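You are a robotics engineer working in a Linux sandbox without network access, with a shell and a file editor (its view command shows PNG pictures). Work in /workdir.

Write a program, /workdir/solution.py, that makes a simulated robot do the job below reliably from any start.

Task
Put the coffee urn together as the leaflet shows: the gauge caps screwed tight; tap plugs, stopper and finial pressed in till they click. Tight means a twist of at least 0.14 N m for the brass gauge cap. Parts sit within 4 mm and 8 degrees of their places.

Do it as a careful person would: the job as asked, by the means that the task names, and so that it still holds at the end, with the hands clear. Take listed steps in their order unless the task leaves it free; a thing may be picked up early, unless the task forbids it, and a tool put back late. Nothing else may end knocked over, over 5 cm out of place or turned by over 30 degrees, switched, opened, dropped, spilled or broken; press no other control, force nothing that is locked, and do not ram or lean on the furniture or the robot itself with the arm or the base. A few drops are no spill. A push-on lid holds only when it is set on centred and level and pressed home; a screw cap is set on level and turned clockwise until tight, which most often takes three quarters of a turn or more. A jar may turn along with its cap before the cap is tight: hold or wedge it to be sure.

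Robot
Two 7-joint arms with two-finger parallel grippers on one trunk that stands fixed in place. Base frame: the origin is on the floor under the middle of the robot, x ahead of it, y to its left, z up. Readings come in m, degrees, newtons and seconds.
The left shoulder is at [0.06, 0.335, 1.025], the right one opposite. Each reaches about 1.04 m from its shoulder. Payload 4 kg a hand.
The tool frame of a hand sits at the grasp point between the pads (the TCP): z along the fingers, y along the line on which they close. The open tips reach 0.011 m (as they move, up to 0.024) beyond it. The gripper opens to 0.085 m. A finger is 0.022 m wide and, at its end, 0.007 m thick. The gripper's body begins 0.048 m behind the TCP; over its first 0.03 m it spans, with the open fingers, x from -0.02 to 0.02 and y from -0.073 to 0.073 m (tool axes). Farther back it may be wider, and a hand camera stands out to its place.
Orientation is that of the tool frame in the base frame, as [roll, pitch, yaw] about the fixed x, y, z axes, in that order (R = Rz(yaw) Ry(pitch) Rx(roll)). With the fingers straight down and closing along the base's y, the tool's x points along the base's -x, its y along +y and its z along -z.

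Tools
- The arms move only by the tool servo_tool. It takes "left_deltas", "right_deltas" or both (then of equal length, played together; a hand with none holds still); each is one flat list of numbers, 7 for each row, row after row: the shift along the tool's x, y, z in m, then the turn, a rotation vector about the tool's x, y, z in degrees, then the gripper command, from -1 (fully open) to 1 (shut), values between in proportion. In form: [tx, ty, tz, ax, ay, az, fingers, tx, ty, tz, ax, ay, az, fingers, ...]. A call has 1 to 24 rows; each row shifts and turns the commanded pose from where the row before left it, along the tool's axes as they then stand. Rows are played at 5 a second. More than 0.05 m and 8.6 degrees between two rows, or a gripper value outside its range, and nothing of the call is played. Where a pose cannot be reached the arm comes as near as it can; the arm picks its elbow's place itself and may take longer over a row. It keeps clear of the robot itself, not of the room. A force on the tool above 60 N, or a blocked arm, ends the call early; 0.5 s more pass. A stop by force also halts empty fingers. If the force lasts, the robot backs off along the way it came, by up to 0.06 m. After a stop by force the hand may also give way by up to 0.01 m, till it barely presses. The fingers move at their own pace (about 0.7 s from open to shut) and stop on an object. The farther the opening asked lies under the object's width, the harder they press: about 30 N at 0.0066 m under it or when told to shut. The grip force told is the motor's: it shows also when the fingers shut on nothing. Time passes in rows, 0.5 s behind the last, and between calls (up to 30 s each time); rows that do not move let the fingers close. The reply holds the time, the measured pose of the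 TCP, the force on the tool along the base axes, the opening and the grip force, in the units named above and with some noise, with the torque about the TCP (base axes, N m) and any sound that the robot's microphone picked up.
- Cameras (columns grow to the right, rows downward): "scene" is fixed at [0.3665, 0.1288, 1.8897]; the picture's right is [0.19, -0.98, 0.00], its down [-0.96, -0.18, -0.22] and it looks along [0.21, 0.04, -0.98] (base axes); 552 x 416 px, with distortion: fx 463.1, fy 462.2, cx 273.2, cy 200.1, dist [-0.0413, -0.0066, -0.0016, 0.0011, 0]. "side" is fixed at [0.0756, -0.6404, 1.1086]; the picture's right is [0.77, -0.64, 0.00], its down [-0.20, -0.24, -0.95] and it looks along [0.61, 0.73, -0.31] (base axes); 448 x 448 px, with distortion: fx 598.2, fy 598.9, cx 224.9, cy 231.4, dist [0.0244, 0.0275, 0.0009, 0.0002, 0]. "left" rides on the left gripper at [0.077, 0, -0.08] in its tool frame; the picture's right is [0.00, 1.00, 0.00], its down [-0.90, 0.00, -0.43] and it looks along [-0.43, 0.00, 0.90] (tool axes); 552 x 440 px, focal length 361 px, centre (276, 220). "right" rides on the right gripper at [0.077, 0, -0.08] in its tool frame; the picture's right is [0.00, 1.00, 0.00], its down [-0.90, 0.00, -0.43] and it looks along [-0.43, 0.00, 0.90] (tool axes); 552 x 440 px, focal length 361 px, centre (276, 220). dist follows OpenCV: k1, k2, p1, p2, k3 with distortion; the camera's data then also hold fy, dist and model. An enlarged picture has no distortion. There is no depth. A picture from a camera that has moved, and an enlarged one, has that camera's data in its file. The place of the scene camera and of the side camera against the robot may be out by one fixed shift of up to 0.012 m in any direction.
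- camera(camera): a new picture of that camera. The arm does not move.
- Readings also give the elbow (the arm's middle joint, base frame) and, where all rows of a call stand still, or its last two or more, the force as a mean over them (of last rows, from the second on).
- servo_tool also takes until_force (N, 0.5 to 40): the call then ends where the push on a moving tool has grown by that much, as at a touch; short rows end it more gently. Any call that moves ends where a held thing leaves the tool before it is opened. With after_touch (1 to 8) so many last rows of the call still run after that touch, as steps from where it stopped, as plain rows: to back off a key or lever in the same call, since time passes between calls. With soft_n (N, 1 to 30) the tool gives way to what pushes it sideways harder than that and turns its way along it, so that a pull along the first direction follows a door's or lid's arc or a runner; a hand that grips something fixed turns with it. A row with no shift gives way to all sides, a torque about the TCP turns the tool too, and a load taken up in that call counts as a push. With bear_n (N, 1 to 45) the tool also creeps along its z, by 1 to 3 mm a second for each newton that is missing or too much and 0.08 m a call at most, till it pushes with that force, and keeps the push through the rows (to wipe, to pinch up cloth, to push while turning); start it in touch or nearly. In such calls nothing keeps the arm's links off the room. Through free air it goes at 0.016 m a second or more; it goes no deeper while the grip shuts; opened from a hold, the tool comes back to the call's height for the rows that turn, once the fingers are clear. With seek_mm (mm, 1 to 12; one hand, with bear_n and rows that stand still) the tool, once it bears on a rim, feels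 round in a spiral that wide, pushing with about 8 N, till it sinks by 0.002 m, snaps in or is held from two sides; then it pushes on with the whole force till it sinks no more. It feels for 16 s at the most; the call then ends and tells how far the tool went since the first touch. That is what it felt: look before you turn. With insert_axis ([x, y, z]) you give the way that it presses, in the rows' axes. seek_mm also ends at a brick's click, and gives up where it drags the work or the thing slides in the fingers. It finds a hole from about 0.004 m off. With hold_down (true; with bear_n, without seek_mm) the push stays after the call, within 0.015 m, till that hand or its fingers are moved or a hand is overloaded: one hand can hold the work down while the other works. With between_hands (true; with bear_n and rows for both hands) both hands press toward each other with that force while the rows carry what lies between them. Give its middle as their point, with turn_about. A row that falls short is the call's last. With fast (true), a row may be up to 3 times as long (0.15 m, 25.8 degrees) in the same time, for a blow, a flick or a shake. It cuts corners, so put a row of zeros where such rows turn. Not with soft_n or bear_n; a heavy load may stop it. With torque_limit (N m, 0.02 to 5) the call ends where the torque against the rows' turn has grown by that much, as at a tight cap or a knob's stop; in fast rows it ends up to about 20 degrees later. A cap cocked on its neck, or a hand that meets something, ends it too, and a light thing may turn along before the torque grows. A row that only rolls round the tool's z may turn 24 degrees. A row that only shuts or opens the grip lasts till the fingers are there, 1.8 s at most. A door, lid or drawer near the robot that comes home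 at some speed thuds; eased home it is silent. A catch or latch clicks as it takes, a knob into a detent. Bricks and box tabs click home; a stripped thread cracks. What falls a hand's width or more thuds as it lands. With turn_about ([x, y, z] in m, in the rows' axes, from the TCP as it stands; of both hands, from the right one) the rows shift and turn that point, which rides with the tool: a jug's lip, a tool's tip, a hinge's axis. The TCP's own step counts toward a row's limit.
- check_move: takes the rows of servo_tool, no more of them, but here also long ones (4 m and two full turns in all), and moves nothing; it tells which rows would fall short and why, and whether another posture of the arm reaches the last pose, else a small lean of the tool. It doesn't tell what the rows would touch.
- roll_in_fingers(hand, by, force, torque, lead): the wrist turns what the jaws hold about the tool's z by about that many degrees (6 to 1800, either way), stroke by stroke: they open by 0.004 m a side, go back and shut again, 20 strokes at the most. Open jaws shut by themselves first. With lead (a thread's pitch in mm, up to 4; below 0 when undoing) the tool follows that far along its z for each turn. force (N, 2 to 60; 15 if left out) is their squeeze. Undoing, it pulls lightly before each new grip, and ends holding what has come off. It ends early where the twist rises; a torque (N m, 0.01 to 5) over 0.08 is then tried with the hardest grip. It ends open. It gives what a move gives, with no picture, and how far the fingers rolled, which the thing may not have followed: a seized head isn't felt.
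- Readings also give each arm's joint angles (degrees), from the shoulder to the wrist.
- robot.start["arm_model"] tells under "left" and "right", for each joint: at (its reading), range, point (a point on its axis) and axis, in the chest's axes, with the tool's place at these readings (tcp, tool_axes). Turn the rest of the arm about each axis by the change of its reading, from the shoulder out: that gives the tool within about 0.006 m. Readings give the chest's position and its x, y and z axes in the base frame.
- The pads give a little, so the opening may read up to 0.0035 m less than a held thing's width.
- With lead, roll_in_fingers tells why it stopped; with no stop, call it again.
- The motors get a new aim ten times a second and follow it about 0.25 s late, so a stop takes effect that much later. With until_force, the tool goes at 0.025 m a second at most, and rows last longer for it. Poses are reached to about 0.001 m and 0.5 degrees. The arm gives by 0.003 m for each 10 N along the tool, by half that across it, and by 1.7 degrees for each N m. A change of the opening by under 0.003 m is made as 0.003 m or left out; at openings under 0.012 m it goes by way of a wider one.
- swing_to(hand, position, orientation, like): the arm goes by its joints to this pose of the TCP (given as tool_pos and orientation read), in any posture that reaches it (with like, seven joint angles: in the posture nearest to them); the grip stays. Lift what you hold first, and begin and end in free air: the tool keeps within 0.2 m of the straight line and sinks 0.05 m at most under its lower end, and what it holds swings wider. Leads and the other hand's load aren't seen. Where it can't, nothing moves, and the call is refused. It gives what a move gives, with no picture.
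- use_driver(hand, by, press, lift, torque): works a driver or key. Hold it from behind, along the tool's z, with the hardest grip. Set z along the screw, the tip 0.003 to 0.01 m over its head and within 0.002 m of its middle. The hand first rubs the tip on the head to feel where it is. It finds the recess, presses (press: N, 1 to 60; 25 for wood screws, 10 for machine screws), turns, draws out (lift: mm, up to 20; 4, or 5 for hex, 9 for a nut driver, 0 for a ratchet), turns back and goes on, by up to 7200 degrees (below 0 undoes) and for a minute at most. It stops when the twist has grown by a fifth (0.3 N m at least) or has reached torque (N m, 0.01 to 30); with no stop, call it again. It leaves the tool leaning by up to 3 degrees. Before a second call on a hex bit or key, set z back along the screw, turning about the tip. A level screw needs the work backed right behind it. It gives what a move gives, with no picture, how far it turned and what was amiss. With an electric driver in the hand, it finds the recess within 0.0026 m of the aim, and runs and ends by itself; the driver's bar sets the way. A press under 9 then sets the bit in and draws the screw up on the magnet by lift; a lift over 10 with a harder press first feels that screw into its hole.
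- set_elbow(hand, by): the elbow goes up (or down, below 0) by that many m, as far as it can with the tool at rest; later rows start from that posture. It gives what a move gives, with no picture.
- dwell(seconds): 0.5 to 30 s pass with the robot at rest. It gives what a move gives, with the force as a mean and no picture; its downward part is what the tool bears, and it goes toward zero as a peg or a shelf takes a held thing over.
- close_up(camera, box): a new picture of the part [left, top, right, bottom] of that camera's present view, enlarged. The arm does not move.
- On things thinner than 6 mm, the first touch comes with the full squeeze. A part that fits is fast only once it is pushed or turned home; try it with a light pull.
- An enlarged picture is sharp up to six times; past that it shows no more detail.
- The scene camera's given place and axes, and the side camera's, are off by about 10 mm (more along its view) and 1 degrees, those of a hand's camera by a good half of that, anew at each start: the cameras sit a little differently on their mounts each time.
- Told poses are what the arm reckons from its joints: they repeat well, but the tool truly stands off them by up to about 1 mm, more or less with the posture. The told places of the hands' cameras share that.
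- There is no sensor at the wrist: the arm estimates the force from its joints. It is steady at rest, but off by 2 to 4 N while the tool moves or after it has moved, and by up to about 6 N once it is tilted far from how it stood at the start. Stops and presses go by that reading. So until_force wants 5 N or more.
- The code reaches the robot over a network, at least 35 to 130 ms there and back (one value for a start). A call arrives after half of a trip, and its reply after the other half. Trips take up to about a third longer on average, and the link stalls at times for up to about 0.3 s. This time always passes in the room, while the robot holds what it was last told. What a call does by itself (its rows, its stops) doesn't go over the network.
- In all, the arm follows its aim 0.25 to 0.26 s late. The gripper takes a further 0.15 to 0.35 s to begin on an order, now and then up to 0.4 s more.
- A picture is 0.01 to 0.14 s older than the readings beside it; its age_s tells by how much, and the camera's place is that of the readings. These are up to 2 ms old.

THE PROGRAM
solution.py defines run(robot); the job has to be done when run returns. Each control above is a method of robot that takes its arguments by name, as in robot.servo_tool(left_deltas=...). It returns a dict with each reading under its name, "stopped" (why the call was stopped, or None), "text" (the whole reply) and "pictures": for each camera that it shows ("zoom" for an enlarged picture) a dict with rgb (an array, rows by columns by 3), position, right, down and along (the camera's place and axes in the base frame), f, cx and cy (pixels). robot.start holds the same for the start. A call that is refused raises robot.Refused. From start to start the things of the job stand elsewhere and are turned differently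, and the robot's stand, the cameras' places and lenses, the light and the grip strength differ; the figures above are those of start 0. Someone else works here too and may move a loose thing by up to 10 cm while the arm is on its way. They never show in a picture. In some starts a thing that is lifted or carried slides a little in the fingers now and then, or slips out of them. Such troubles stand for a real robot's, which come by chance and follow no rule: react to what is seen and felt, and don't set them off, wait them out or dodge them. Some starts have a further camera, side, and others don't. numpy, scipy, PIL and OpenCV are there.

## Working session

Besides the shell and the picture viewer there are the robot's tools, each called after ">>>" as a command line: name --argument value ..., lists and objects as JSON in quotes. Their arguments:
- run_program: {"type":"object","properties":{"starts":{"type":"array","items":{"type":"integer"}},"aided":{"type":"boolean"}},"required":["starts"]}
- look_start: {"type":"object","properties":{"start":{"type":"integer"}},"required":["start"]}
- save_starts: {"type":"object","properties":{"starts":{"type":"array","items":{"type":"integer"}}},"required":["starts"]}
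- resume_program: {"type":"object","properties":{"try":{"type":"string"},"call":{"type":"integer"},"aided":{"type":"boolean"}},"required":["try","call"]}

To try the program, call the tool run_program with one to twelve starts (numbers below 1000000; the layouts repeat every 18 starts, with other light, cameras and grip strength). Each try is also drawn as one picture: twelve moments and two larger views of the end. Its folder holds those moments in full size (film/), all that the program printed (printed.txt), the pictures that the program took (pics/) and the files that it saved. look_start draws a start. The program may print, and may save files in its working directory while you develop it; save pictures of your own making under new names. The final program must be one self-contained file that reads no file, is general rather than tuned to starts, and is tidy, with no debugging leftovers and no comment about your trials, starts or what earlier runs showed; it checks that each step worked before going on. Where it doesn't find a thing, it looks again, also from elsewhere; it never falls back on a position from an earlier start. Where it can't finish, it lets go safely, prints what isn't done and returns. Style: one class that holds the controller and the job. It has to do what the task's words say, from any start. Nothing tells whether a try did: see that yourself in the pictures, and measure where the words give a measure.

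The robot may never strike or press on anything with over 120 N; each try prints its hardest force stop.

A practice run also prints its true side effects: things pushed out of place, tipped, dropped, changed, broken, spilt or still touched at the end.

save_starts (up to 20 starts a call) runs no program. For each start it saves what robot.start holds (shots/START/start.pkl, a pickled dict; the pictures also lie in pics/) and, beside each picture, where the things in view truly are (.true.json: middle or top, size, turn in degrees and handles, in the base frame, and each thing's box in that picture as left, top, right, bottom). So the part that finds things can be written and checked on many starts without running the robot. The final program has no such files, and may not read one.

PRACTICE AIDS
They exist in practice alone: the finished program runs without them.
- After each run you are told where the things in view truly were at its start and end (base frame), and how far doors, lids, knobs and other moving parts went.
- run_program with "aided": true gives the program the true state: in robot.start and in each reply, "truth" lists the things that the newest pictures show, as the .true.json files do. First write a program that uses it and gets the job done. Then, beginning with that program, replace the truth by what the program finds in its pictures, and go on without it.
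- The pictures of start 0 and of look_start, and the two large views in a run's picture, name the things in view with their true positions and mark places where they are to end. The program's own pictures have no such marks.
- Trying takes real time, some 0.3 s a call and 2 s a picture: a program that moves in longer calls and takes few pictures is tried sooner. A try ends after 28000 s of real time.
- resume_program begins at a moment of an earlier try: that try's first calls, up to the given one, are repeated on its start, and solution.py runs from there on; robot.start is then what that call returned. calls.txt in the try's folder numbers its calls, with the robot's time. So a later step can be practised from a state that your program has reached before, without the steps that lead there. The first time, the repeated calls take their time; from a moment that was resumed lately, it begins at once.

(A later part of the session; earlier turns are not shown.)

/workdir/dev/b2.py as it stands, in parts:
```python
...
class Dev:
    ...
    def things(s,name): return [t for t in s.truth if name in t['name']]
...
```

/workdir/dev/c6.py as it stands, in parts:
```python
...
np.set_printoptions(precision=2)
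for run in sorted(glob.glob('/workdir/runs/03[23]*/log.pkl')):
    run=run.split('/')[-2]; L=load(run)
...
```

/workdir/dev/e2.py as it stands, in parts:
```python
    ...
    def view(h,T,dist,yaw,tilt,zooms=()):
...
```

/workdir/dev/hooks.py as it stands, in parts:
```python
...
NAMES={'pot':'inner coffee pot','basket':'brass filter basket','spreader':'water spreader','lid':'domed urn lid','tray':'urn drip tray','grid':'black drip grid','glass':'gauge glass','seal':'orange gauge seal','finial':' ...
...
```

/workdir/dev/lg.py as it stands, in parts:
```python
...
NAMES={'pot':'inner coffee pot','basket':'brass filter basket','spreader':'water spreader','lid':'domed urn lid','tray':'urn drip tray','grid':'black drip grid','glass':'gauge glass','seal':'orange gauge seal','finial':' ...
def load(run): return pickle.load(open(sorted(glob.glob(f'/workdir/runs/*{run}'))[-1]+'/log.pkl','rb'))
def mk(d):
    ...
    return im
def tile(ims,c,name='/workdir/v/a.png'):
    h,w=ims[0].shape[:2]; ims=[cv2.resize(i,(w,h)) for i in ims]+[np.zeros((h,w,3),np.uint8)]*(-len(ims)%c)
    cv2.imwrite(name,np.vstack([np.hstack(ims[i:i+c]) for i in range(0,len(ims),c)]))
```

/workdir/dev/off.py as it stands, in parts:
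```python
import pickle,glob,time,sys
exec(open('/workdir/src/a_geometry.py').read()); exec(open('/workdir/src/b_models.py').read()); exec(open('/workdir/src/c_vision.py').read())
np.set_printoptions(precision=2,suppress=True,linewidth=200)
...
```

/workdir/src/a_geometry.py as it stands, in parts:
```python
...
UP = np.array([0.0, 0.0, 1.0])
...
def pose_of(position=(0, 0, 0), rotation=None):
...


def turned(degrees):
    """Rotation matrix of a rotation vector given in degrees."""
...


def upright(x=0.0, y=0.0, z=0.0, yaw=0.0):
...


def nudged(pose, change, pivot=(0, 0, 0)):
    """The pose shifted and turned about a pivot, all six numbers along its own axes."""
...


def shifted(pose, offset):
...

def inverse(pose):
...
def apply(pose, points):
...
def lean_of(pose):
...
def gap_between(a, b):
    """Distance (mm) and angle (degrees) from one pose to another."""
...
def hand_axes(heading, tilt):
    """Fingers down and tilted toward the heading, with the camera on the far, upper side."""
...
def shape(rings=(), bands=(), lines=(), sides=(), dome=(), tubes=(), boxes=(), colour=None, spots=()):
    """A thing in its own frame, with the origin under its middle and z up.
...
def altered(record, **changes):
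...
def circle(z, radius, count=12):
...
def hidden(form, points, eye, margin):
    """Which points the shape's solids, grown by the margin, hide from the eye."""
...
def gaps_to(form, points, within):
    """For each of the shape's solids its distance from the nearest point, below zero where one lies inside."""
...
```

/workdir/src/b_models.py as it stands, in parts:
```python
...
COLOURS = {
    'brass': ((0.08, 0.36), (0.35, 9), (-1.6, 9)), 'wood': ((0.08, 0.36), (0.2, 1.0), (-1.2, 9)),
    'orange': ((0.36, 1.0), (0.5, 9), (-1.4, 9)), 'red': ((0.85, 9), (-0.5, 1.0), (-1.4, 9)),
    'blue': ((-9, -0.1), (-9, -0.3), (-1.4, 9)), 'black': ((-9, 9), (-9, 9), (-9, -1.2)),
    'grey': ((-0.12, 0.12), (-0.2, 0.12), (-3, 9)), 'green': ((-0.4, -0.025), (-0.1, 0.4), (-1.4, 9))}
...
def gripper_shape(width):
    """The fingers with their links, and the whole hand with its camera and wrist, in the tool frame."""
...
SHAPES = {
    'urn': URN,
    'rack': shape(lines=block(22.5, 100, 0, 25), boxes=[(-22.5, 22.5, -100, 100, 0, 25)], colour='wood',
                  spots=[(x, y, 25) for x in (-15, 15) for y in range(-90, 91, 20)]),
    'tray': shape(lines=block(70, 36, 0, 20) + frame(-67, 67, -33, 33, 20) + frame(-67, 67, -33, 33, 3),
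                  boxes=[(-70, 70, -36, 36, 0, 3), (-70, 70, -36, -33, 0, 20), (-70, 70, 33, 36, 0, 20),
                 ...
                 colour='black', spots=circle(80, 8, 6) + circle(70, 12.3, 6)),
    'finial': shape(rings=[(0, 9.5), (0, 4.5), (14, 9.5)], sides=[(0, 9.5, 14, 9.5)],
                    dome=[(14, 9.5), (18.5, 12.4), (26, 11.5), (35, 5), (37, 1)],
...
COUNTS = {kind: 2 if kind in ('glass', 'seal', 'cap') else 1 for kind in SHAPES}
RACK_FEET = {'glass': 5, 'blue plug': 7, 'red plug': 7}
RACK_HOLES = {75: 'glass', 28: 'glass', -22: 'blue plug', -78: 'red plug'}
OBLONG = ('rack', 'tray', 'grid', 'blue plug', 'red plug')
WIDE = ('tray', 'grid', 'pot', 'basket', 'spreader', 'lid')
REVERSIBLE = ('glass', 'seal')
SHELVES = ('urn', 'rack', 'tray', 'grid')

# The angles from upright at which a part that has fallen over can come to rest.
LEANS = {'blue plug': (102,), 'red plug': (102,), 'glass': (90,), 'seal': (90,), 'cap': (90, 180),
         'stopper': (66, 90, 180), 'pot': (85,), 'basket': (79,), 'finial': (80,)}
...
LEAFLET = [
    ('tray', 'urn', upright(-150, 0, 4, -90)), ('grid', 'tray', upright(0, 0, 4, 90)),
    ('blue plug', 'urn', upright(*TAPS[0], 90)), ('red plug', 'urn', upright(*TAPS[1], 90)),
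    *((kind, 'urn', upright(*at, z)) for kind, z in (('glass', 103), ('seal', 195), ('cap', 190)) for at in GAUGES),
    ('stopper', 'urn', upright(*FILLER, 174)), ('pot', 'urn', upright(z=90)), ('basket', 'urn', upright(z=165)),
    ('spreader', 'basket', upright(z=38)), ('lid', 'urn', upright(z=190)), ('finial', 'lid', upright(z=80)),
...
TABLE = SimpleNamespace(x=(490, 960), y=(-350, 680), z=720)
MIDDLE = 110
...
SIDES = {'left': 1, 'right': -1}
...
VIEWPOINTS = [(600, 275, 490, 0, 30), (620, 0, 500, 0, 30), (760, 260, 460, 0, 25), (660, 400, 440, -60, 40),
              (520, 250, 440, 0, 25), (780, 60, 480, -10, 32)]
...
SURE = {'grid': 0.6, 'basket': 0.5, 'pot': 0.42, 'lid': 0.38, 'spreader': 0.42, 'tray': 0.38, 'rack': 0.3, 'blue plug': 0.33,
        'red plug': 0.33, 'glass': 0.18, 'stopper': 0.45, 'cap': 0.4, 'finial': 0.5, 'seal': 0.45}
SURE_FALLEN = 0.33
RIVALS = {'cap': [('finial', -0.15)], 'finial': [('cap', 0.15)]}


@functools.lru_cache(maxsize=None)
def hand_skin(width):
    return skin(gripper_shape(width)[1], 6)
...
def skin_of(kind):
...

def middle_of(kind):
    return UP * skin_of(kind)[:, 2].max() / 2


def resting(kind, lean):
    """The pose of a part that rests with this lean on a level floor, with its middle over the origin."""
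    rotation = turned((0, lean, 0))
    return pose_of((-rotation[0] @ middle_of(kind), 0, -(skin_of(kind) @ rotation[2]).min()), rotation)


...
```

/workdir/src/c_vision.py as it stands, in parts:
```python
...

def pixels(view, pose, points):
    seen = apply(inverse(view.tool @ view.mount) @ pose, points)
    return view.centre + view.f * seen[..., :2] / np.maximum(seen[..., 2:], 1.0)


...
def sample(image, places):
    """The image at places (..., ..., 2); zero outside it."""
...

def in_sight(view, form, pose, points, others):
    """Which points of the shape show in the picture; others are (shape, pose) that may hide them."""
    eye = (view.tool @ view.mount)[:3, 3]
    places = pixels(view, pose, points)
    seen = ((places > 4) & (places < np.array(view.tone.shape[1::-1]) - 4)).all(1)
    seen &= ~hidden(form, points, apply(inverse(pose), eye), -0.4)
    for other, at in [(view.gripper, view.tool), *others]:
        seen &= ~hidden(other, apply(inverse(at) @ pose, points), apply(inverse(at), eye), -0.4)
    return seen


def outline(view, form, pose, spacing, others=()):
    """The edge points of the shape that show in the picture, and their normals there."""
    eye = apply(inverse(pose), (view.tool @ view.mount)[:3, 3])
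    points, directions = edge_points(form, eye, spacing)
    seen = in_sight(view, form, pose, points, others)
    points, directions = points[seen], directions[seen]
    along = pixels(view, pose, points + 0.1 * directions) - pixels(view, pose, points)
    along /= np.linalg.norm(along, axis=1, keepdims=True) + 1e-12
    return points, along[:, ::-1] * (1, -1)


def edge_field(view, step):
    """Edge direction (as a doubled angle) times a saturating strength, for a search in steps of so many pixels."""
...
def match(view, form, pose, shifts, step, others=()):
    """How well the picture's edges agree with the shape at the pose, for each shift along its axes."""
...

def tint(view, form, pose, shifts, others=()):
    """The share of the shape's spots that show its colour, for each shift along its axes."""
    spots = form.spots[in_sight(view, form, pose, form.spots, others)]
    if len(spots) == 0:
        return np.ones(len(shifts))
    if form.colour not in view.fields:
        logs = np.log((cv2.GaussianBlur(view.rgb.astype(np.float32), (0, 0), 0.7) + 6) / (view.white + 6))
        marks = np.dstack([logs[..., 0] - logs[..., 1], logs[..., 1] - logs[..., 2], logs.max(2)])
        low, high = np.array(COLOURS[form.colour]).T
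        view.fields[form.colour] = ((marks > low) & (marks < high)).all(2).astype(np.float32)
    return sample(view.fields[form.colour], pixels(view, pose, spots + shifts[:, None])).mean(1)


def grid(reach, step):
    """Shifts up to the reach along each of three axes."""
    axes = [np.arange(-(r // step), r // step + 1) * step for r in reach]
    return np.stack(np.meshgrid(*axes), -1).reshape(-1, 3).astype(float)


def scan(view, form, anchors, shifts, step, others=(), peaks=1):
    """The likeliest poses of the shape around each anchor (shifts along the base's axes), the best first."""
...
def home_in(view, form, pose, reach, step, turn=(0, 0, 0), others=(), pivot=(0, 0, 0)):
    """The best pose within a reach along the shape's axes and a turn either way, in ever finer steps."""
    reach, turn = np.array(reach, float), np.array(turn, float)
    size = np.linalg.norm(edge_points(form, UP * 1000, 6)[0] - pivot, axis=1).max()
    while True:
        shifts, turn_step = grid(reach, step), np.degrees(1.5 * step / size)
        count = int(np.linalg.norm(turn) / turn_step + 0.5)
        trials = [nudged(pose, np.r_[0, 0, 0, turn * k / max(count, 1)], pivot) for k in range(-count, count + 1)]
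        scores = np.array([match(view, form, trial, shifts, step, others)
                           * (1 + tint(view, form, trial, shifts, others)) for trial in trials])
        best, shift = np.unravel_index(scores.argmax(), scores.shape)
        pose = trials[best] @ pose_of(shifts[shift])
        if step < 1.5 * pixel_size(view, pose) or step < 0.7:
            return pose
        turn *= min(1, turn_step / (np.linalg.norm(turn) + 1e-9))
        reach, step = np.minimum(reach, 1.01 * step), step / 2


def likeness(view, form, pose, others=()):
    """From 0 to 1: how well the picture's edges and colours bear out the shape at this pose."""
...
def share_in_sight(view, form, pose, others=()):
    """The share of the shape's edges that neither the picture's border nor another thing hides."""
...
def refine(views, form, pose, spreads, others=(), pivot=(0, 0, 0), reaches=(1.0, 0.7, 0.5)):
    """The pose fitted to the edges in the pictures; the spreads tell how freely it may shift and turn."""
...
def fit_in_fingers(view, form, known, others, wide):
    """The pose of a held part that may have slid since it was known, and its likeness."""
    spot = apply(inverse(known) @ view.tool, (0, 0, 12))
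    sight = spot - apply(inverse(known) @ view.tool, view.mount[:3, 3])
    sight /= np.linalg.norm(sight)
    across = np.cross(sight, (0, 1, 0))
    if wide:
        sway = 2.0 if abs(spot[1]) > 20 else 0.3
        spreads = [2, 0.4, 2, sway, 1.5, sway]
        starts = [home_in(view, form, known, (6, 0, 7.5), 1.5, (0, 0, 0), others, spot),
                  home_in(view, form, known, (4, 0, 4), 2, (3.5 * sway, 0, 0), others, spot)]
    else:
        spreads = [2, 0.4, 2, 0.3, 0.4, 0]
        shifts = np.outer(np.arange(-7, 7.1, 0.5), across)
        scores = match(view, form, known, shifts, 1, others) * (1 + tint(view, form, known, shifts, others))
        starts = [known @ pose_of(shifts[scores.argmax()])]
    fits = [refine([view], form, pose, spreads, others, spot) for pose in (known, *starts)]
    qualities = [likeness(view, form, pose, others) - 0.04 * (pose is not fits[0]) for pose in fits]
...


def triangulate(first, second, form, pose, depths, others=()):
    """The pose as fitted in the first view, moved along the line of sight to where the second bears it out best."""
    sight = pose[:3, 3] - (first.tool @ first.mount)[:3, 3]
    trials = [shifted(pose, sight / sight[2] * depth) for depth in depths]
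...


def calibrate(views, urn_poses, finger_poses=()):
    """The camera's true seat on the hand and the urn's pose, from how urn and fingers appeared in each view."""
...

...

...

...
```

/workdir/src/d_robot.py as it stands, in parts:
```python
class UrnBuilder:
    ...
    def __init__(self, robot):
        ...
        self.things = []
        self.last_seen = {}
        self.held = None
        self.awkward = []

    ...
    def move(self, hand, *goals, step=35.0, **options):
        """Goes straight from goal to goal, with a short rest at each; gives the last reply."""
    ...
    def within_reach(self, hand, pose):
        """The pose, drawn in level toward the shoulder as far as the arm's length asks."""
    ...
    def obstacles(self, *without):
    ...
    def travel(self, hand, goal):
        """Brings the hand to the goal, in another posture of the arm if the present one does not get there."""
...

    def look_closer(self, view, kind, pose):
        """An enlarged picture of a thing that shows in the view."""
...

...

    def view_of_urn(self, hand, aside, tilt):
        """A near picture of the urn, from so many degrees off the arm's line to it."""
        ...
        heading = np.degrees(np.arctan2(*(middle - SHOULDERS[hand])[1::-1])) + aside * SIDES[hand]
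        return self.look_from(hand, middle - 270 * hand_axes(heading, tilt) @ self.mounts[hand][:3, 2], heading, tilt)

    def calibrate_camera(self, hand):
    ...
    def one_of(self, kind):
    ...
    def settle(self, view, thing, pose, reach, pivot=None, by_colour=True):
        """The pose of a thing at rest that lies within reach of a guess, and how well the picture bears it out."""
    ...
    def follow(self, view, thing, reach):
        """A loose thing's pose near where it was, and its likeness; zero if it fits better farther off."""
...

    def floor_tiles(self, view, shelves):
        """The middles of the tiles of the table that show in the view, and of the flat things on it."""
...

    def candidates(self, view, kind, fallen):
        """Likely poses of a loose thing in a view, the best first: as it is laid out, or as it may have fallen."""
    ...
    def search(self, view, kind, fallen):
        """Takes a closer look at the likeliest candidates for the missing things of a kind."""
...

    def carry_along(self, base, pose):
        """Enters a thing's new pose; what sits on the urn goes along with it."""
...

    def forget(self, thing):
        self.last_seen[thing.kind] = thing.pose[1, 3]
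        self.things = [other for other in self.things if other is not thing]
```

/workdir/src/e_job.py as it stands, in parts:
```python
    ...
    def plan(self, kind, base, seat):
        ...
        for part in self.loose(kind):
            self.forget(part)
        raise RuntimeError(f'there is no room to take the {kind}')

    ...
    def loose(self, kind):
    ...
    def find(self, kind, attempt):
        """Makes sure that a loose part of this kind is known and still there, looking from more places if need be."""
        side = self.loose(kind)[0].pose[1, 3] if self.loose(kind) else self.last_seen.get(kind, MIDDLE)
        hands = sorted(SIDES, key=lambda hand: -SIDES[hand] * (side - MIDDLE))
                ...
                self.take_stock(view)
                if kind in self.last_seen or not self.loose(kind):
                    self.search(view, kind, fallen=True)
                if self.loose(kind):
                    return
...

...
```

```bash
cd /workdir && python3 - <<'E'
def sub(path, old, new, cnt=1):
    s=open(path).read(); assert s.count(old)>=1,(path,old); open(path,'w').write(s.replace(old,new) if cnt==0 else s.replace(old,new,cnt))
def cut(path, a, b, new):
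    s=open(path).read(); i=s.index(a); j=s.index(b,i) if b else len(s); open(path,'w').write(s[:i]+new+s[j:])
A,B,C,D,E='src/a_geometry.py','src/b_models.py','src/c_vision.py','src/d_robot.py','src/e_job.py'
cut(B,"    'finial': shape(","}\nCOUNTS",'''    'finial': shape(rings=[(0, 9), (0, 4.5), (13, 9)], sides=[(0, 9, 13, 9)],
                    dome=[(13, 9), (19, 12.2), (26, 11.5), (33.8, 6), (37, 0)],
                    tubes=[(0, 17, 9, 0), (17, 25, 11.3, 0), (18.5, 20, 12.1, 0), (25, 31, 7.5, 0), (31, 36, 2, 0)],
                    colour='brass', spots=circle(29, 9) + circle(7, 9.1)),
''')
sub(B,"SHELVES = ('urn', 'rack', 'tray', 'grid')\n","FLAT = ('tray', 'grid', 'spreader', 'lid')\n")
sub(B,"SURE_FALLEN = 0.33\n","SURE_FALLEN = 0.3\n")
sub(B,'''def resting(kind, lean):''','''def radius_of(kind):
    return np.linalg.norm(skin_of(kind) - middle_of(kind), axis=1).max()


def search_step(kind):
    """The step (mm) of a first search for a part that may lie in any way."""
    return np.clip(radius_of(kind) / 9, 2.2, 4.5)


def orientations(kind):
    """Rotations that cover the ways in which a part may lie, with its ends two search steps apart."""
    apart = np.degrees(2 * search_step(kind) / radius_of(kind))
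    most = 35 if kind in FLAT else 90 if kind in REVERSIBLE else 180
    for lean in np.linspace(0, most, int(most / apart) + 2):
        for heading in np.linspace(0, 2 * np.pi, 1 + int(360 * np.sin(np.radians(lean)) / apart), endpoint=False):
            for spin in np.arange(0, 180, apart) if kind in OBLONG else [0]:
                yield turned((lean * np.cos(heading), lean * np.sin(heading), 0)) @ turned(UP * spin)


def resting(kind, lean):''')
sub(C,'''def pixels(view, pose, points):''','''def eye_of(view):
    return apply(view.tool, view.mount[:3, 3])


def pixels(view, pose, points):''')
sub(C,"    eye = (view.tool @ view.mount)[:3, 3]\n","    eye = eye_of(view)\n")
sub(C,"(view.tool @ view.mount)[:3, 3])","eye_of(view))",0)
sub(C,"(first.tool @ first.mount)[:3, 3]","eye_of(first)")
cut(C,"def tint(","def grid(",'''def colour_mask(view, colour):
    """One where the picture shows the colour, zero elsewhere."""
    if colour not in view.fields:
        logs = np.log((cv2.GaussianBlur(view.rgb.astype(np.float32), (0, 0), 0.7) + 6) / (view.white + 6))
        marks = np.dstack([logs[..., 0] - logs[..., 1], logs[..., 1] - logs[..., 2], logs.max(2)])
        low, high = np.array(COLOURS[colour]).T
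        view.fields[colour] = ((marks > low) & (marks < high)).all(2).astype(np.float32)
    return view.fields[colour]


def tint(view, form, pose, shifts, others=()):
    """The share of the shape's spots that show its colour, for each shift along its axes."""
    spots = form.spots[in_sight(view, form, pose, form.spots, others)]
    if len(spots) == 0:
        return np.ones(len(shifts))
    return sample(colour_mask(view, form.colour), pixels(view, pose, spots + shifts[:, None])).mean(1)


def agreement(view, form, pose, shifts, step, others=()):
    """How well edges and colours together bear out the shape, for each shift along its axes."""
    return match(view, form, pose, shifts, step, others) * (1 + tint(view, form, pose, shifts, others))


''')
sub(C,'''        scores = np.array([match(view, form, trial, shifts, step, others)
                           * (1 + tint(view, form, trial, shifts, others)) for trial in trials])
''','''        scores = np.array([agreement(view, form, trial, shifts, step, others) for trial in trials])
''')
sub(C,'''        scores = match(view, form, known, shifts, 1, others) * (1 + tint(view, form, known, shifts, others))
        starts = [known @ pose_of(shifts[scores.argmax()])]
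''','''        starts = [known @ pose_of(shifts[agreement(view, form, known, shifts, 1, others).argmax()])]
''')
sub(C,'''def calibrate(views''','''def climb(views, kind, pose, others):
    """A part's pose, shifted and turned freely in ever finer steps for as long as the views bear it out better."""
    axes = np.eye(3)[:3 if kind in OBLONG else 2]
    step, swing = search_step(kind), np.degrees(1 / radius_of(kind))
    for _ in range(20):
        shifts, turns = grid((step,) * 3, step), np.r_[[(0, 0, 0)], axes, -axes] * step * swing
        trials = [nudged(pose, np.r_[0, 0, 0, turn], middle_of(kind)) for turn in turns]
        scores = np.array([sum(agreement(view, SHAPES[kind], trial, shifts, 1.5 * step, others) for view in views)
                           for trial in trials])
        best, shift = np.unravel_index(scores.argmax(), scores.shape)
        if scores.max() > scores[0, len(shifts) // 2] + 0.005:
            pose = trials[best] @ pose_of(shifts[shift])
        elif step < 1:
            break
        else:
            step /= 2
    spreads = np.r_[2, 2, 2, 2 * swing * axes.sum(0)]
    return refine(views, SHAPES[kind], pose, spreads, others, middle_of(kind))


def fit_freely(views, kind, guesses, others):
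    """The best pose in two views and its likeness in each, from scored guesses that lack the depth in the first."""
    step, fits = search_step(kind), []
    for score, pose in guesses:
        sight = middle_of(kind) - apply(inverse(pose), eye_of(views[0]))
        shifts = np.outer(np.arange(-1, 1, 0.03) * (radius_of(kind) + 15), sight / np.linalg.norm(sight))
        scores = agreement(views[1], SHAPES[kind], pose, shifts, step) / 2
        fits.append((score + scores.max(), pose @ pose_of(shifts[scores.argmax()])))
    poses = [climb(views, kind, pose, others) for _, pose in sorted(fits, key=lambda fit: -fit[0])[:6]]
    qualities = np.array([[likeness(view, SHAPES[kind], pose, others) for view in views] for pose in poses])
    best = qualities.sum(1).argmax()
    return poses[best], qualities[best]


def calibrate(views''')

cut(D,"    def look_closer(","    def view_of_urn(",'''    def look_closer(self, view, points):
        """An enlarged picture of the part of the view in which these points lie."""
        places = pixels(view, np.eye(4), points)
        size = np.array(view.rgb.shape[1::-1])
        half = size / 2 * np.clip(((np.ptp(places, axis=0) + 24) / size).max(), 0.25, 1)
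        middle = np.clip((places.min(0) + places.max(0)) / 2, half, size - half)
        return self.look(view.hand, [int(edge) for edge in (*middle - half, *middle + half)])

    def look_from(self, hand, pose):
        self.fingers[hand] = self.fingers[hand] if self.held else 85.0
        self.travel(hand, pose)
        return self.look(hand)

    def stance(self, hand, eye, heading, tilt):
        """The tool's pose that puts the camera at the eye point."""
        axes = hand_axes(heading, tilt)
        return self.within_reach(hand, pose_of(eye - axes @ self.mounts[hand][:3, 3], axes))

    def viewpoints(self, hand):
        return [self.stance(hand, (x, MIDDLE + y * SIDES[hand], self.table + z), heading * SIDES[hand], tilt)
                for x, y, z, heading, tilt in VIEWPOINTS]

    def overview(self, hand, number=0):
        """A picture of the hand's half of the table; each number is another viewpoint."""
        return self.look_from(hand, self.viewpoints(hand)[number])

''')
sub(D,"        return self.look_from(hand, middle - 270 * hand_axes(heading, tilt) @ self.mounts[hand][:3, 2], heading, tilt)\n",
"""        eye = middle - 270 * hand_axes(heading, tilt) @ self.mounts[hand][:3, 2]
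        return self.look_from(hand, self.stance(hand, eye, heading, tilt))
""")
cut(D,"    def floor_tiles(","    def carry_along",'''    def candidates(self, view, kind):
        """Likely poses of a loose thing that stands upright in its hole or on the table, the best first."""
        form, rack = SHAPES[kind], self.one_of('rack')
        if kind in RACK_FEET:
            anchors = [rack.pose @ upright(0, y, RACK_FEET[kind]) for y, owner in RACK_HOLES.items()
                       if rack and owner == kind]
            return scan(view, form, anchors, grid((1, 1, 0), 1), 1.5, self.obstacles())
        tiles = np.array([(x + 30, y + 30, self.table) for x in range(*TABLE.x, 60) for y in range(*TABLE.y, 60)])
        places = pixels(view, np.eye(4), tiles)
        tiles = tiles[((places > -25) & (places < np.add(view.rgb.shape[1::-1], 25))).all(1)]
        step = 4.5 if kind in (*WIDE, 'rack') else 2.5
        anchors = [upright(*tile, yaw) for tile in tiles for yaw in (np.arange(-90, 90, 6.5) if kind in OBLONG else [0])]
        return scan(view, form, anchors, grid((32, 32, 0), step), step, peaks=2)

    def vacant(self, kind, pose):
        """Whether no known thing stands where a thing with this pose would."""
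        points = apply(pose, skin_of(kind))
        others = [thing for thing in self.things if not (thing.kind == 'rack' and kind in RACK_FEET)]
        return all(np.hypot(*(thing.pose - pose)[:2, 3]) > 10
                   and min(gaps_to(SHAPES[thing.kind], apply(inverse(thing.pose), points), 1), default=1) > -1.4
                   for thing in others if thing is not self.held)

    def missing(self, kind):
        return COUNTS[kind] - sum(thing.kind == kind for thing in self.things)

    def take_stock(self, view):
        """Forgets loose things that have left their places, and searches for the missing ones that have not fallen."""
        for thing in [thing for thing in self.things if not thing.seated and thing is not self.held]:
            if share_in_sight(view, SHAPES[thing.kind], thing.pose, self.obstacles(thing)) > 0.5:
                quality = self.follow(view, thing, 2)[1]
                if quality < 0.6 * SURE[thing.kind]:
                    quality = self.follow(self.look_closer(view, apply(thing.pose, skin_of(thing.kind))), thing, 3)[1]
                if quality < 0.6 * SURE[thing.kind]:
                    self.note('gone', thing.kind, quality)  #DEV
                    self.forget(thing)
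        for kind in [kind for kind in SURE if self.missing(kind) and kind not in self.fallen]:
            tried = []
            for score, pose in self.candidates(view, kind):
                if not self.missing(kind) or len(tried) > 5 or score < 0.08:
                    break
                if all(gap_between(pose, other)[0] > 8 for other in tried) and self.vacant(kind, pose):
                    tried.append(pose)
                    self.confirm(view, kind, pose)

    def confirm(self, view, kind, guess):
        """Enters a candidate among the known things if a closer look bears it out."""
        thing, reach = SimpleNamespace(kind=kind, seated=False), 1.6 if kind in RACK_FEET else 4.5
        pose, rough = self.settle(view, thing, guess, reach)
        if rough < 0.6 * SURE[kind] or share_in_sight(view, SHAPES[kind], pose, self.obstacles()) < 0.4:
            return
        close = self.look_closer(view, apply(pose, skin_of(kind)))
        thing.pose, quality = self.settle(close, thing, guess if kind in RACK_FEET else pose, reach)
        bars = [self.settle(close, SimpleNamespace(kind=rival), pose, reach)[1] + lead
                for rival, lead in RIVALS.get(kind, ())]
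        self.note('confirm', kind, thing.pose[:3, 3], rough, quality, bars, self.true(kind, thing.pose))  #DEV
        if quality > max([SURE[kind], *bars]):
            self.things.append(thing)

    def clues(self, view, kind):
        """Points at which the view shows something unknown that may be a part of this kind, the clearest first."""
        colour, radius, eye = SHAPES[kind].colour, radius_of(kind), eye_of(view)
        floor = np.stack(np.meshgrid(np.arange(*TABLE.x, 3.0), np.arange(*TABLE.y, 3.0), self.table), -1)[:, :, 0]
        busy = np.linalg.norm(edge_field(view, 4), axis=2) > 0.3
        signs = busy.astype(np.float32) if colour == 'grey' else colour_mask(view, colour)
        cells = sample(signs, pixels(view, np.eye(4), floor)) > 0.5
        alike = [(form, pose) for form, pose in self.obstacles()
                 if colour in ('grey', 'black', form.colour) or (colour, form.colour) == ('brass', 'wood')]
        cells[cells] = ~screened(floor[cells], eye, [(view.gripper, view.tool), *alike], 3)
        weights, points = cv2.GaussianBlur(cells.astype(np.float32), (0, 0), radius / 6) * cells, []
        while len(points) < 5 and weights.max() > 0.015:
            spot = floor.reshape(-1, 3)[weights.argmax()]
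            weights[np.linalg.norm(floor - spot, axis=2) < radius + 15] = 0
            ray = np.linspace(spot, eye, 120)
            points.append(ray[min(screened(ray, eye, self.obstacles(), 0).sum() + int(min(radius, 25) / 5), 80)])
        return points

    def search_fallen(self, view, kind):
        """Searches for a part that may lie in any way: at the clues, where it seems to stand upright, and at its seat."""
        form, middle, radius = SHAPES[kind], middle_of(kind), radius_of(kind)
        poses = [pose for _, pose in self.candidates(view, kind)[:8] if self.vacant(kind, pose)][:1]
        poses += [shifted(self.one_of(base).pose @ seat, UP * 10) for part, base, seat in LEAFLET if part == kind]
        taken = [apply(thing.pose, middle) for thing in self.things if thing.kind == kind]
        step, reach, leads = search_step(kind), min(radius + 3, 36), []
        for point in [apply(pose, middle) for pose in poses] + self.clues(view, kind):
            if (all(np.linalg.norm(point - other) > reach * 0.7 + 6 for other in taken)
                    and share_in_sight(view, form, pose_of(point - middle)) > 0.3):
                taken.append(point)
                region = point + grid((1, 1, 1), 1) * (radius + 10)
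                close = self.look_closer(view, region)
                anchors = [pose_of(point - rotation @ middle, rotation) for rotation in orientations(kind)]
                guesses = scan(close, form, anchors, grid((reach, reach, 0), step), step)[:40]
                self.note('lead', kind, point, guesses and guesses[0][0], guesses and self.true(kind, guesses[0][1]))  #DEV
                if guesses and guesses[0][0] > 0.12:
                    leads.append(SimpleNamespace(close=close, region=region, guesses=guesses))
        for lead in sorted(leads, key=lambda lead: -lead.guesses[0][0])[:3]:
            if self.examine(view, kind, lead):
                break

    def examine(self, view, kind, lead):
        """Looks at a lead from a second viewpoint; enters the part among the known things if both views bear it out."""
        form, guess = SHAPES[kind], lead.guesses[0][1]

        def worth(stance):
            other = altered(view, tool=stance)
            rays = np.array([eye_of(view), eye_of(other)]) - guess[:3, 3]
            spread = np.linalg.norm(np.cross(*rays)) / np.linalg.norm(rays, axis=1).prod()
            return share_in_sight(other, form, guess, self.obstacles()) * min(spread, 0.4)

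        second = self.look_from(view.hand, max(self.viewpoints(view.hand), key=worth))
        views = lead.close, self.look_closer(second, lead.region)
        others = [other for other in self.obstacles()
                  if any(screened(lead.region, eye_of(each), [other], 25).any() for each in views)]
        pose, qualities = fit_freely(views, kind, lead.guesses, others)
        for each, quality in zip(views, qualities): self.mark(each, form, pose, others, quality)  #DEV
        pose = self.brought_to_rest(kind, pose, eye_of(view))
        self.note('examined', kind, apply(pose, middle_of(kind)), lean_of(pose), qualities * 100, self.true(kind, pose))  #DEV
        twins = [thing for thing in self.things if thing.kind == kind and gap_between(thing.pose, pose)[0] < 8]
        if twins or qualities.mean() < SURE_FALLEN or qualities.min() < 0.6 * SURE_FALLEN:
            return False
        self.things.append(SimpleNamespace(kind=kind, seated=False, pose=pose))
        return True

    def brought_to_rest(self, kind, pose, eye):
        """A measured pose, set right where it is near a lean at which the part rests and near what bears it."""
        lean = min((0, *LEANS.get(kind, ())), key=lambda lean: abs(lean - lean_of(pose)))
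        if abs(lean - lean_of(pose)) < 1 + np.degrees(1 / radius_of(kind)):
            axis = np.cross(UP, pose[:3, 2]) @ pose[:3, :3]
            turn = axis / (np.linalg.norm(axis) + 1e-9) * (lean - lean_of(pose))
            pose = nudged(pose, np.r_[0, 0, 0, turn], middle_of(kind))
        height = apply(pose, skin_of(kind))[:, 2].min() - self.table
        sight = apply(pose, middle_of(kind)) - eye
        return shifted(pose, -sight / sight[2] * height) if -8 < height < 3 else pose

''')
sub(C,'''def in_sight(view''','''def screened(points, eye, others, margin):
    """Which points any of the others, given as (shape, pose) and grown by the margin, hide from the eye."""
    result = np.zeros(len(points), bool)
    for form, pose in others:
        result |= hidden(form, apply(inverse(pose), points), apply(inverse(pose), eye), margin)
    return result


def in_sight(view''')
cut(C,"    eye = eye_of(view)\n    places","def outline(",'''    places = pixels(view, pose, points)
    framed = ((places > 4) & (places < np.array(view.tone.shape[1::-1]) - 4)).all(1)
    screens = [(form, pose), (view.gripper, view.tool), *others]
    return framed & ~screened(apply(pose, points), eye_of(view), screens, -0.4)


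''')
sub(B,"def middle_of(kind):","@functools.lru_cache(maxsize=None)\ndef middle_of(kind):")
sub(B,"def radius_of(kind):","@functools.lru_cache(maxsize=None)\ndef radius_of(kind):")
sub(D,"        self.last_seen = {}\n","        self.last_seen = dict.fromkeys(SHAPES, MIDDLE)\n        self.fallen = set()\n")
sub(D,'''    def forget(self, thing):
''','''    def forget(self, thing, fallen=False):
        if fallen:
            self.fallen.add(thing.kind)
''')
sub(E,"else self.last_seen.get(kind, MIDDLE)","else self.last_seen[kind]")
sub(E,'''                if kind in self.last_seen or not self.loose(kind):
                    self.search(view, kind, fallen=True)
''','''                if self.missing(kind) and (kind in self.fallen or not self.loose(kind)):
                    self.search_fallen(view, kind)
''')
sub(E,'''            self.forget(part)
            raise RuntimeError(f'the {part.kind} has slipped''','''            self.forget(part, fallen=True)
            raise RuntimeError(f'the {part.kind} has slipped''')
sub(E,'''        self.forget(part)
        self.move(hand, above, step=12)''','''        self.forget(part, fallen=True)
        self.move(hand, above, step=12)''')
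sub(E,'''            self.forget(part)
            raise RuntimeError(f'the {part.kind} does not sit''','''            self.forget(part, fallen=True)
            raise RuntimeError(f'the {part.kind} does not sit''')
sub(E,'''            self.forget(part)
            raise RuntimeError(f'the fingers did not''','''            self.forget(part, fallen=True)
            raise RuntimeError(f'the fingers did not''')
E
cat > dev/sim.py <<'E'
"""Offline replay of the fallen-part search on logged overview pictures."""
import pickle,glob,sys,time
exec(''.join(open(f).read() for f in sorted(glob.glob('/workdir/src/[a-e]_*.py')))+open('/workdir/dev/hooks.py').read())
def load(run): return pickle.load(open(sorted(glob.glob(f'/workdir/runs/*{run}'))[-1]+'/log.pkl','rb'))
def mk(d,rgb=None):
    v=SimpleNamespace(**d); v.rgb=cv2.imdecode(d['png'],1) if rgb is None else rgb; v.tone=np.sqrt(v.rgb.astype(np.float32)/255+0.01); v.smooth=cv2.GaussianBlur(v.tone,(0,0),0.7); v.fields={}; v.marks=[]
    v.gripper=gripper_shape(d['width'])[0]; return v
class Sim(UrnBuilder):
    def __init__(s,ds,kind):
        s.ds=[]
        for d in ds:
            if d['f']<400 and d['width']>80 and d['tool'][2,3]>1030 and all(np.linalg.norm(d['tool'][:3,3]-e['tool'][:3,3])>20 for e in s.ds): s.ds.append(d)
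        d=s.ds[0]; s.things=[t for t in d['things'] if t.kind!=kind or t.seated]; s.table=d['table']; s.held=None; s.truth=s.ds[-1]['truth']; s.fallen={kind}; s.awkward=[]; s.last_seen={}; s.closes=[]
        s.mounts={d['hand']:d['mount'] for d in s.ds}
    def viewpoints(s,hand): return [d['tool'] for d in s.ds if d['hand']==hand]
    def look_from(s,hand,pose): s.cur=[d for d in s.ds if d['tool'] is pose][0]; s.truth=s.cur['truth']; return mk(s.cur)
    def look(s,hand,box):
        d=s.cur; k=552/(box[2]-box[0]); M=np.array([[k,0,(-box[0]+.5)*k-.5],[0,k,(-box[1]+.5)*k-.5]])
        v=mk({**d,'f':d['f']*k,'centre':(d['centre']-box[:2])*k},cv2.warpAffine(cv2.imdecode(d['png'],1),M,(552,440),flags=cv2.INTER_CUBIC)); s.closes.append(v); return v
def show(views,name='/workdir/v/a.png',c=4,sc=.6):
    ims=[]
    for v in views:
        im=cv2.resize(v.rgb[...,::-1],None,fx=sc,fy=sc,interpolation=cv2.INTER_AREA)
        for k,p,q,px in v.marks[-1:]:
            for u in px*sc-.5: cv2.circle(im,(int(u[0]*16),int(u[1]*16)),10,(255,0,255),-1,cv2.LINE_AA,4)
            cv2.putText(im,f'{k} {q:.2f}',(2,12),0,.4,(0,255,255))
        ims.append(im)
    ims+=[ims[0]*0]*(-len(ims)%c); cv2.imwrite(name,np.vstack([np.hstack(ims[i:i+c]) for i in range(0,len(ims),c)]))
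E
cat > dev/g1.py <<'E'
exec(open('/workdir/dev/sim.py').read())
import os
if not os.path.exists('/tmp/cases.pkl'):
    C={}
    L=load('048_start15'); C['glass lying']=('glass',L[104:237]); C['seal on grid']=('seal',L[246:267])
    L=pickle.load(open('/tmp/small16.pkl','rb')); R=lambda a,b:[d for d in L if a<=d['index']<b]
    C['grid']=('grid',R(44,79)); C['red']=('red plug',R(106,204)); C['glass lean']=('glass',R(215,424)); C['cap']=('cap',R(482,721)); C['finial']=('finial',R(959,1200)); C['stopper floor']=('stopper',R(723,889))
    C={k:(kind,Sim(ds,kind).ds) for k,(kind,ds) in C.items()}; pickle.dump(C,open('/tmp/cases.pkl','wb'))
C=pickle.load(open('/tmp/cases.pkl','rb')); out=[]
for name,(kind,ds) in C.items():
    if len(sys.argv)>1 and name not in sys.argv[1:]: continue
    s=Sim(ds,kind); print(name,len(s.ds),[t['centre'] for t in s.truth if t['name']==NAMES[kind]])
    for d in s.ds[:3]:
        t=time.time(); n=len(s.things); s.search_fallen(s.look_from(d['hand'],d['tool']),kind); print('  view',d['hand'],eye_of(mk(d)).round(),round(time.time()-t),'s')
        if len(s.things)>n: break
    out+=[v for v in s.closes if v.marks][-2:]
show(out)
E
python3 dev/g1.py 2>&1 | cut -c1-170
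```

```text
glass lying 11 [[0.623, 0.15, 0.875], [0.583, -0.016, 0.726]]
   lead glass [622.0 69.6 885.1] 0.33 | true-est [32.5 111.9 -10.1] tilt 63
   lead glass [583.8 -20.3 740.2] 0.17 | true-est [-9.8 26.8 -14.2] tilt 90
   lead glass [865.7 -148.9 798.1] 0.23 | true-est [-260.2 141.9 -72.1] tilt 27
   lead glass [717.6 -0.7 926.1] 0.08 | true-est [-90.1 150.7 -51.1] tilt 27
   lead glass [829.9 -104.9 789.8] 0.07 | true-est [-228.9 88.9 -63.8] tilt 90
   lead glass [736.2 31.7 934.3] 0.23 | true-est [-99.7 109.3 -59.3] tilt 54
   examined glass [622.3 62.3 863.3] 14.34 [20.0 19.3] | true-est [0.7 87.7 11.7] tilt 0
   examined glass [725.7 6.5 973.1] 16.34 [23.8 6.9] | true-est [-102.7 143.5 -98.1] tilt 0
   examined glass [845.4 -154.1 793.3] 73.29 [1.9 1.9] | true-est [-262.4 138.1 -67.3] tilt 17
  view right [ 601. -164. 1211.] 21 s
   lead glass [622.0 69.6 885.1] 0.12 | true-est [37.0 62.4 -10.1] tilt 90
   lead glass [845.0 -90.6 786.7] 0.23 | true-est [-248.5 65.6 -60.7] tilt 63
   lead glass [696.6 100.5 740.6] 0.13 | true-est [-77.6 -112.0 -14.6] tilt 90
   lead glass [701.9 55.4 883.2] 0.12 | true-est [-78.9 103.6 -8.2] tilt 0
   lead glass [719.6 160.8 740.6] 0.13 | true-est [-96.6 -24.3 134.4] tilt 0
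   lead glass [584.5 -11.6 740.6] 0.26 | true-est [-19.5 9.1 -14.6] tilt 90
   examined glass [582.6 -14.8 725.5] 90.00 [25.5 19.4] | true-est [0.4 -1.2 0.5] tilt 0
   examined glass [886.8 -103.8 766.9] 30.76 [32.3 0.0] | true-est [-303.8 87.8 -40.9] tilt 59
   examined glass [748.1 158.8 801.7] 44.53 [3.4 11.2] | true-est [-125.1 -8.8 73.3] tilt 45
  view right [ 620.  112. 1219.] 19 s
   lead glass [739.4 254.0 797.9] 0.12 | true-est [-147.9 -135.5 77.1] tilt 63
   lead glass [729.9 192.2 851.4] 0.08 | true-est [-75.4 -19.7 23.6] tilt 81
   lead glass [764.7 304.6 740.2] 0.08 | true-est [-105.7 -154.6 134.8] tilt 72
   lead glass [698.0 192.9 802.0] 0.09 | true-est [-106.5 -51.9 73.0] tilt 36
   lead glass [722.0 197.4 925.6] 0.21 | true-est [-90.0 -74.4 -50.6] tilt 72
   examined glass [725.8 243.7 975.9] 67.17 [10.4 1.1] | true-est [-102.8 -93.7 -100.9] tilt 67
  view left [ 599.  386. 1210.] 9 s
seal on grid 11 [[0.594, 0.054, 0.747], [0.622, 0.15, 0.919]]
   lead seal [607.5 717.5 724.1] 0.44 | true-est [5.7 -578.5 194.9] tilt 90
   lead seal [753.2 494.6 773.1] 0.34 | true-est [-126.8 -338.0 145.9] tilt 68
   lead seal [739.8 513.3 773.1] 0.28 | true-est [-109.0 -363.3 145.9] tilt 68
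   lead seal [595.3 57.5 748.4] 0.49 | true-est [0.9 -1.3 -1.4] tilt 5
   lead seal [753.2 470.5 773.1] 0.23 | true-est [-126.8 -333.7 145.9] tilt 68
   lead seal [715.8 518.6 773.1] 0.23 | true-est [-107.0 -364.2 145.9] tilt 68
   examined seal [592.1 50.2 745.6] 27.80 [41.3 37.7] | true-est [1.9 3.8 1.4] tilt 10
  view left [ 600.  385. 1209.] 7 s
grid 11 [[0.615, 0.221, 0.746]]
   lead grid [566.6 110.3 752.2] 0.17 | true-est [25.9 92.7 -6.2] tilt 10
   lead grid [613.3 232.6 740.3] 0.58 | true-est [1.7 -2.6 5.7] tilt 19
   lead grid [897.8 456.8 740.3] 0.13 | true-est [-269.3 -217.8 5.7] tilt 16
   lead grid [889.2 370.6 740.3] 0.21 | true-est [-238.2 -127.1 5.7] tilt 10
   lead grid [716.8 252.7 740.3] 0.04 | true-est [-65.8 -27.2 5.7] tilt 16
   lead grid [808.7 290.1 740.3] 0.23 | true-est [-211.7 -100.6 5.7] tilt 16
   examined grid [613.4 219.5 728.1] 18.18 [82.6 68.1] | true-est [1.6 1.5 17.9] tilt 19
  view left [ 620.  110. 1219.] 57 s
red 11 [[0.576, 0.023, 0.741]]
   lead red plug [567.4 68.9 839.9] 0.30 | true-est [-6.8 -27.4 -98.9] tilt 81
   lead red plug [573.0 19.9 740.3] 0.36 | true-est [-0.1 -0.0 0.5] tilt 3
   examined red plug [575.4 23.6 740.2] 0.00 [36.0 26.2] | true-est [0.6 -0.6 0.7] tilt 3
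  view right [ 619.  110. 1220.] 31 s
glass lean 11 [[0.621, -0.106, 0.777], [0.624, 0.149, 0.875]]
   lead glass [622.3 69.2 884.3] 0.26 | true-est [1.7 70.8 -9.3] tilt 63
   lead glass [860.7 -161.7 797.4] 0.19 | true-est [-212.7 37.7 -20.4] tilt 14
   lead glass [890.9 -209.6 797.4] 0.41 | true-est [-265.4 90.1 -20.4] tilt 13
   lead glass [716.9 6.6 908.5] 0.10 | true-est [-101.9 137.9 -33.5] tilt 45
   lead glass [714.1 31.3 933.1] 0.20 | true-est [-58.6 144.7 -58.1] tilt 63
   lead glass [749.6 44.8 933.1] 0.24 | true-est [-94.1 77.2 -58.1] tilt 63
   examined glass [867.8 -199.6 793.8] 29.28 [5.8 1.9] | true-est [-246.8 93.6 -16.8] tilt 16
   examined glass [620.4 63.4 884.9] 11.17 [18.4 36.7] | true-est [3.6 85.6 -9.9] tilt 0
   examined glass [729.2 104.0 888.8] 52.66 [27.2 6.3] | true-est [-105.2 45.0 -13.8] tilt 53
  view right [ 601. -166. 1209.] 22 s
   lead glass [622.3 69.2 884.3] 0.11 | true-est [-20.8 57.3 -9.3] tilt 0
   lead glass [912.7 -145.2 786.4] 0.33 | true-est [-296.2 66.2 -9.4] tilt 77
   lead glass [722.4 56.1 862.0] 0.15 | true-est [-75.9 88.4 13.0] tilt 0
   lead glass [702.4 71.7 740.3] 0.13 | true-est [-103.9 -146.2 36.7] tilt 13
   lead glass [722.5 163.7 740.3] 0.13 | true-est [-125.5 -28.2 134.7] tilt 36
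   lead glass [907.0 -198.7 794.8] 0.30 | true-est [-295.0 65.7 -17.8] tilt 68
   examined glass [920.4 -151.8 778.4] 56.35 [26.0 0.8] | true-est [-299.4 45.8 -1.4] tilt 43
   examined glass [878.4 -188.1 820.7] 13.77 [18.3 21.1] | true-est [-257.4 82.1 -43.7] tilt 13
   examined glass [692.9 66.0 908.4] 6.48 [25.1 14.8] | true-est [-68.9 83.0 -33.4] tilt 0
  view right [ 621.  111. 1219.] 20 s
   lead glass [760.9 235.6 781.2] 0.13 | true-est [-141.4 -86.6 93.8] tilt 36
   lead glass [765.6 335.2 855.4] 0.07 | true-est [-164.1 -181.7 19.6] tilt 45
   lead glass [733.2 190.4 801.8] 0.11 | true-est [-95.7 -41.4 73.2] tilt 90
   lead glass [774.4 237.2 859.5] 0.10 | true-est [-118.9 -119.7 15.5] tilt 36
   lead glass [733.4 320.1 785.3] 0.09 | true-est [-136.4 -162.1 89.7] tilt 27
   examined glass [746.1 245.1 834.0] 43.50 [26.8 1.3] | true-est [-122.1 -96.1 41.0] tilt 44
  view left [ 600.  385. 1210.] 10 s
cap 11 [[0.622, 0.152, 0.924], [0.626, 0.139, 0.74]]
   lead cap [632.5 32.5 733.3] 0.22 | true-est [-6.5 106.5 6.7] tilt 168
   lead cap [683.4 189.9 908.9] 0.20 | true-est [-41.6 -48.9 15.1] tilt 129
   lead cap [664.0 176.0 904.8] 0.19 | true-est [-33.2 -37.2 19.2] tilt 129
   lead cap [618.2 126.3 739.9] 0.54 | true-est [1.2 8.3 0.1] tilt 14
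   lead cap [706.9 192.8 904.8] 0.19 | true-est [-65.1 -54.0 19.2] tilt 51
   lead cap [925.6 458.1 731.7] 0.07 | true-est [-286.4 -319.1 8.3] tilt 129
   examined cap [625.0 139.4 739.0] 175.58 [34.8 59.3] | true-est [1.0 -0.4 1.0] tilt 8
  view left [ 600.  385. 1210.] 9 s
finial 11 [[0.885, -0.047, 0.733]]
   lead finial [877.5 -45.0 737.3] 0.41 | true-est [1.1 0.1 -4.6] tilt 32
   lead finial [714.8 110.0 1017.0] () ()
   lead finial [914.7 474.3 736.1] 0.12 | true-est [-20.3 -526.0 -2.9] tilt 28
   lead finial [891.5 372.9 736.1] 0.15 | true-est [0.4 -424.8 -3.3] tilt 8
   lead finial [639.6 126.0 870.5] 0.47 | true-est [263.3 -179.6 -137.9] tilt 80
   examined finial [621.3 133.4 853.8] 13.99 [61.1 0.0] | true-est [263.7 -180.3 -121.3] tilt 80
   examined finial [883.2 -47.1 731.3] 80.00 [37.4 27.1] | true-est [1.3 0.2 1.6] tilt 0
  view right [ 618.  110. 1219.] 19 s
stopper floor 11 [[-0.54, -1.458, 0.015]]
   lead stopper [717.0 11.1 917.6] 0.02 | true-est [-1211.2 -1350.1 -902.6] tilt 26
   lead stopper [616.1 237.7 731.9] 0.36 | true-est [-1116.9 -1581.1 -716.9] tilt 13
   lead stopper [592.7 214.3 731.9] 0.29 | true-est [-1104.5 -1531.3 -716.9] tilt 64
   lead stopper [630.7 269.9 731.9] 0.31 | true-est [-1127.1 -1613.3 -716.9] tilt 26
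   lead stopper [592.7 261.1 731.9] 0.35 | true-est [-1122.1 -1602.3 -716.9] tilt 13
   lead stopper [891.0 381.0 731.9] 0.26 | true-est [-1400.6 -1702.4 -716.9] tilt 51
   examined stopper [593.3 258.6 708.5] 44.33 [18.1 44.5] | true-est [-1133.3 -1716.6 -693.5] tilt 46
  view right [ 619.  110. 1219.] 12 s
```

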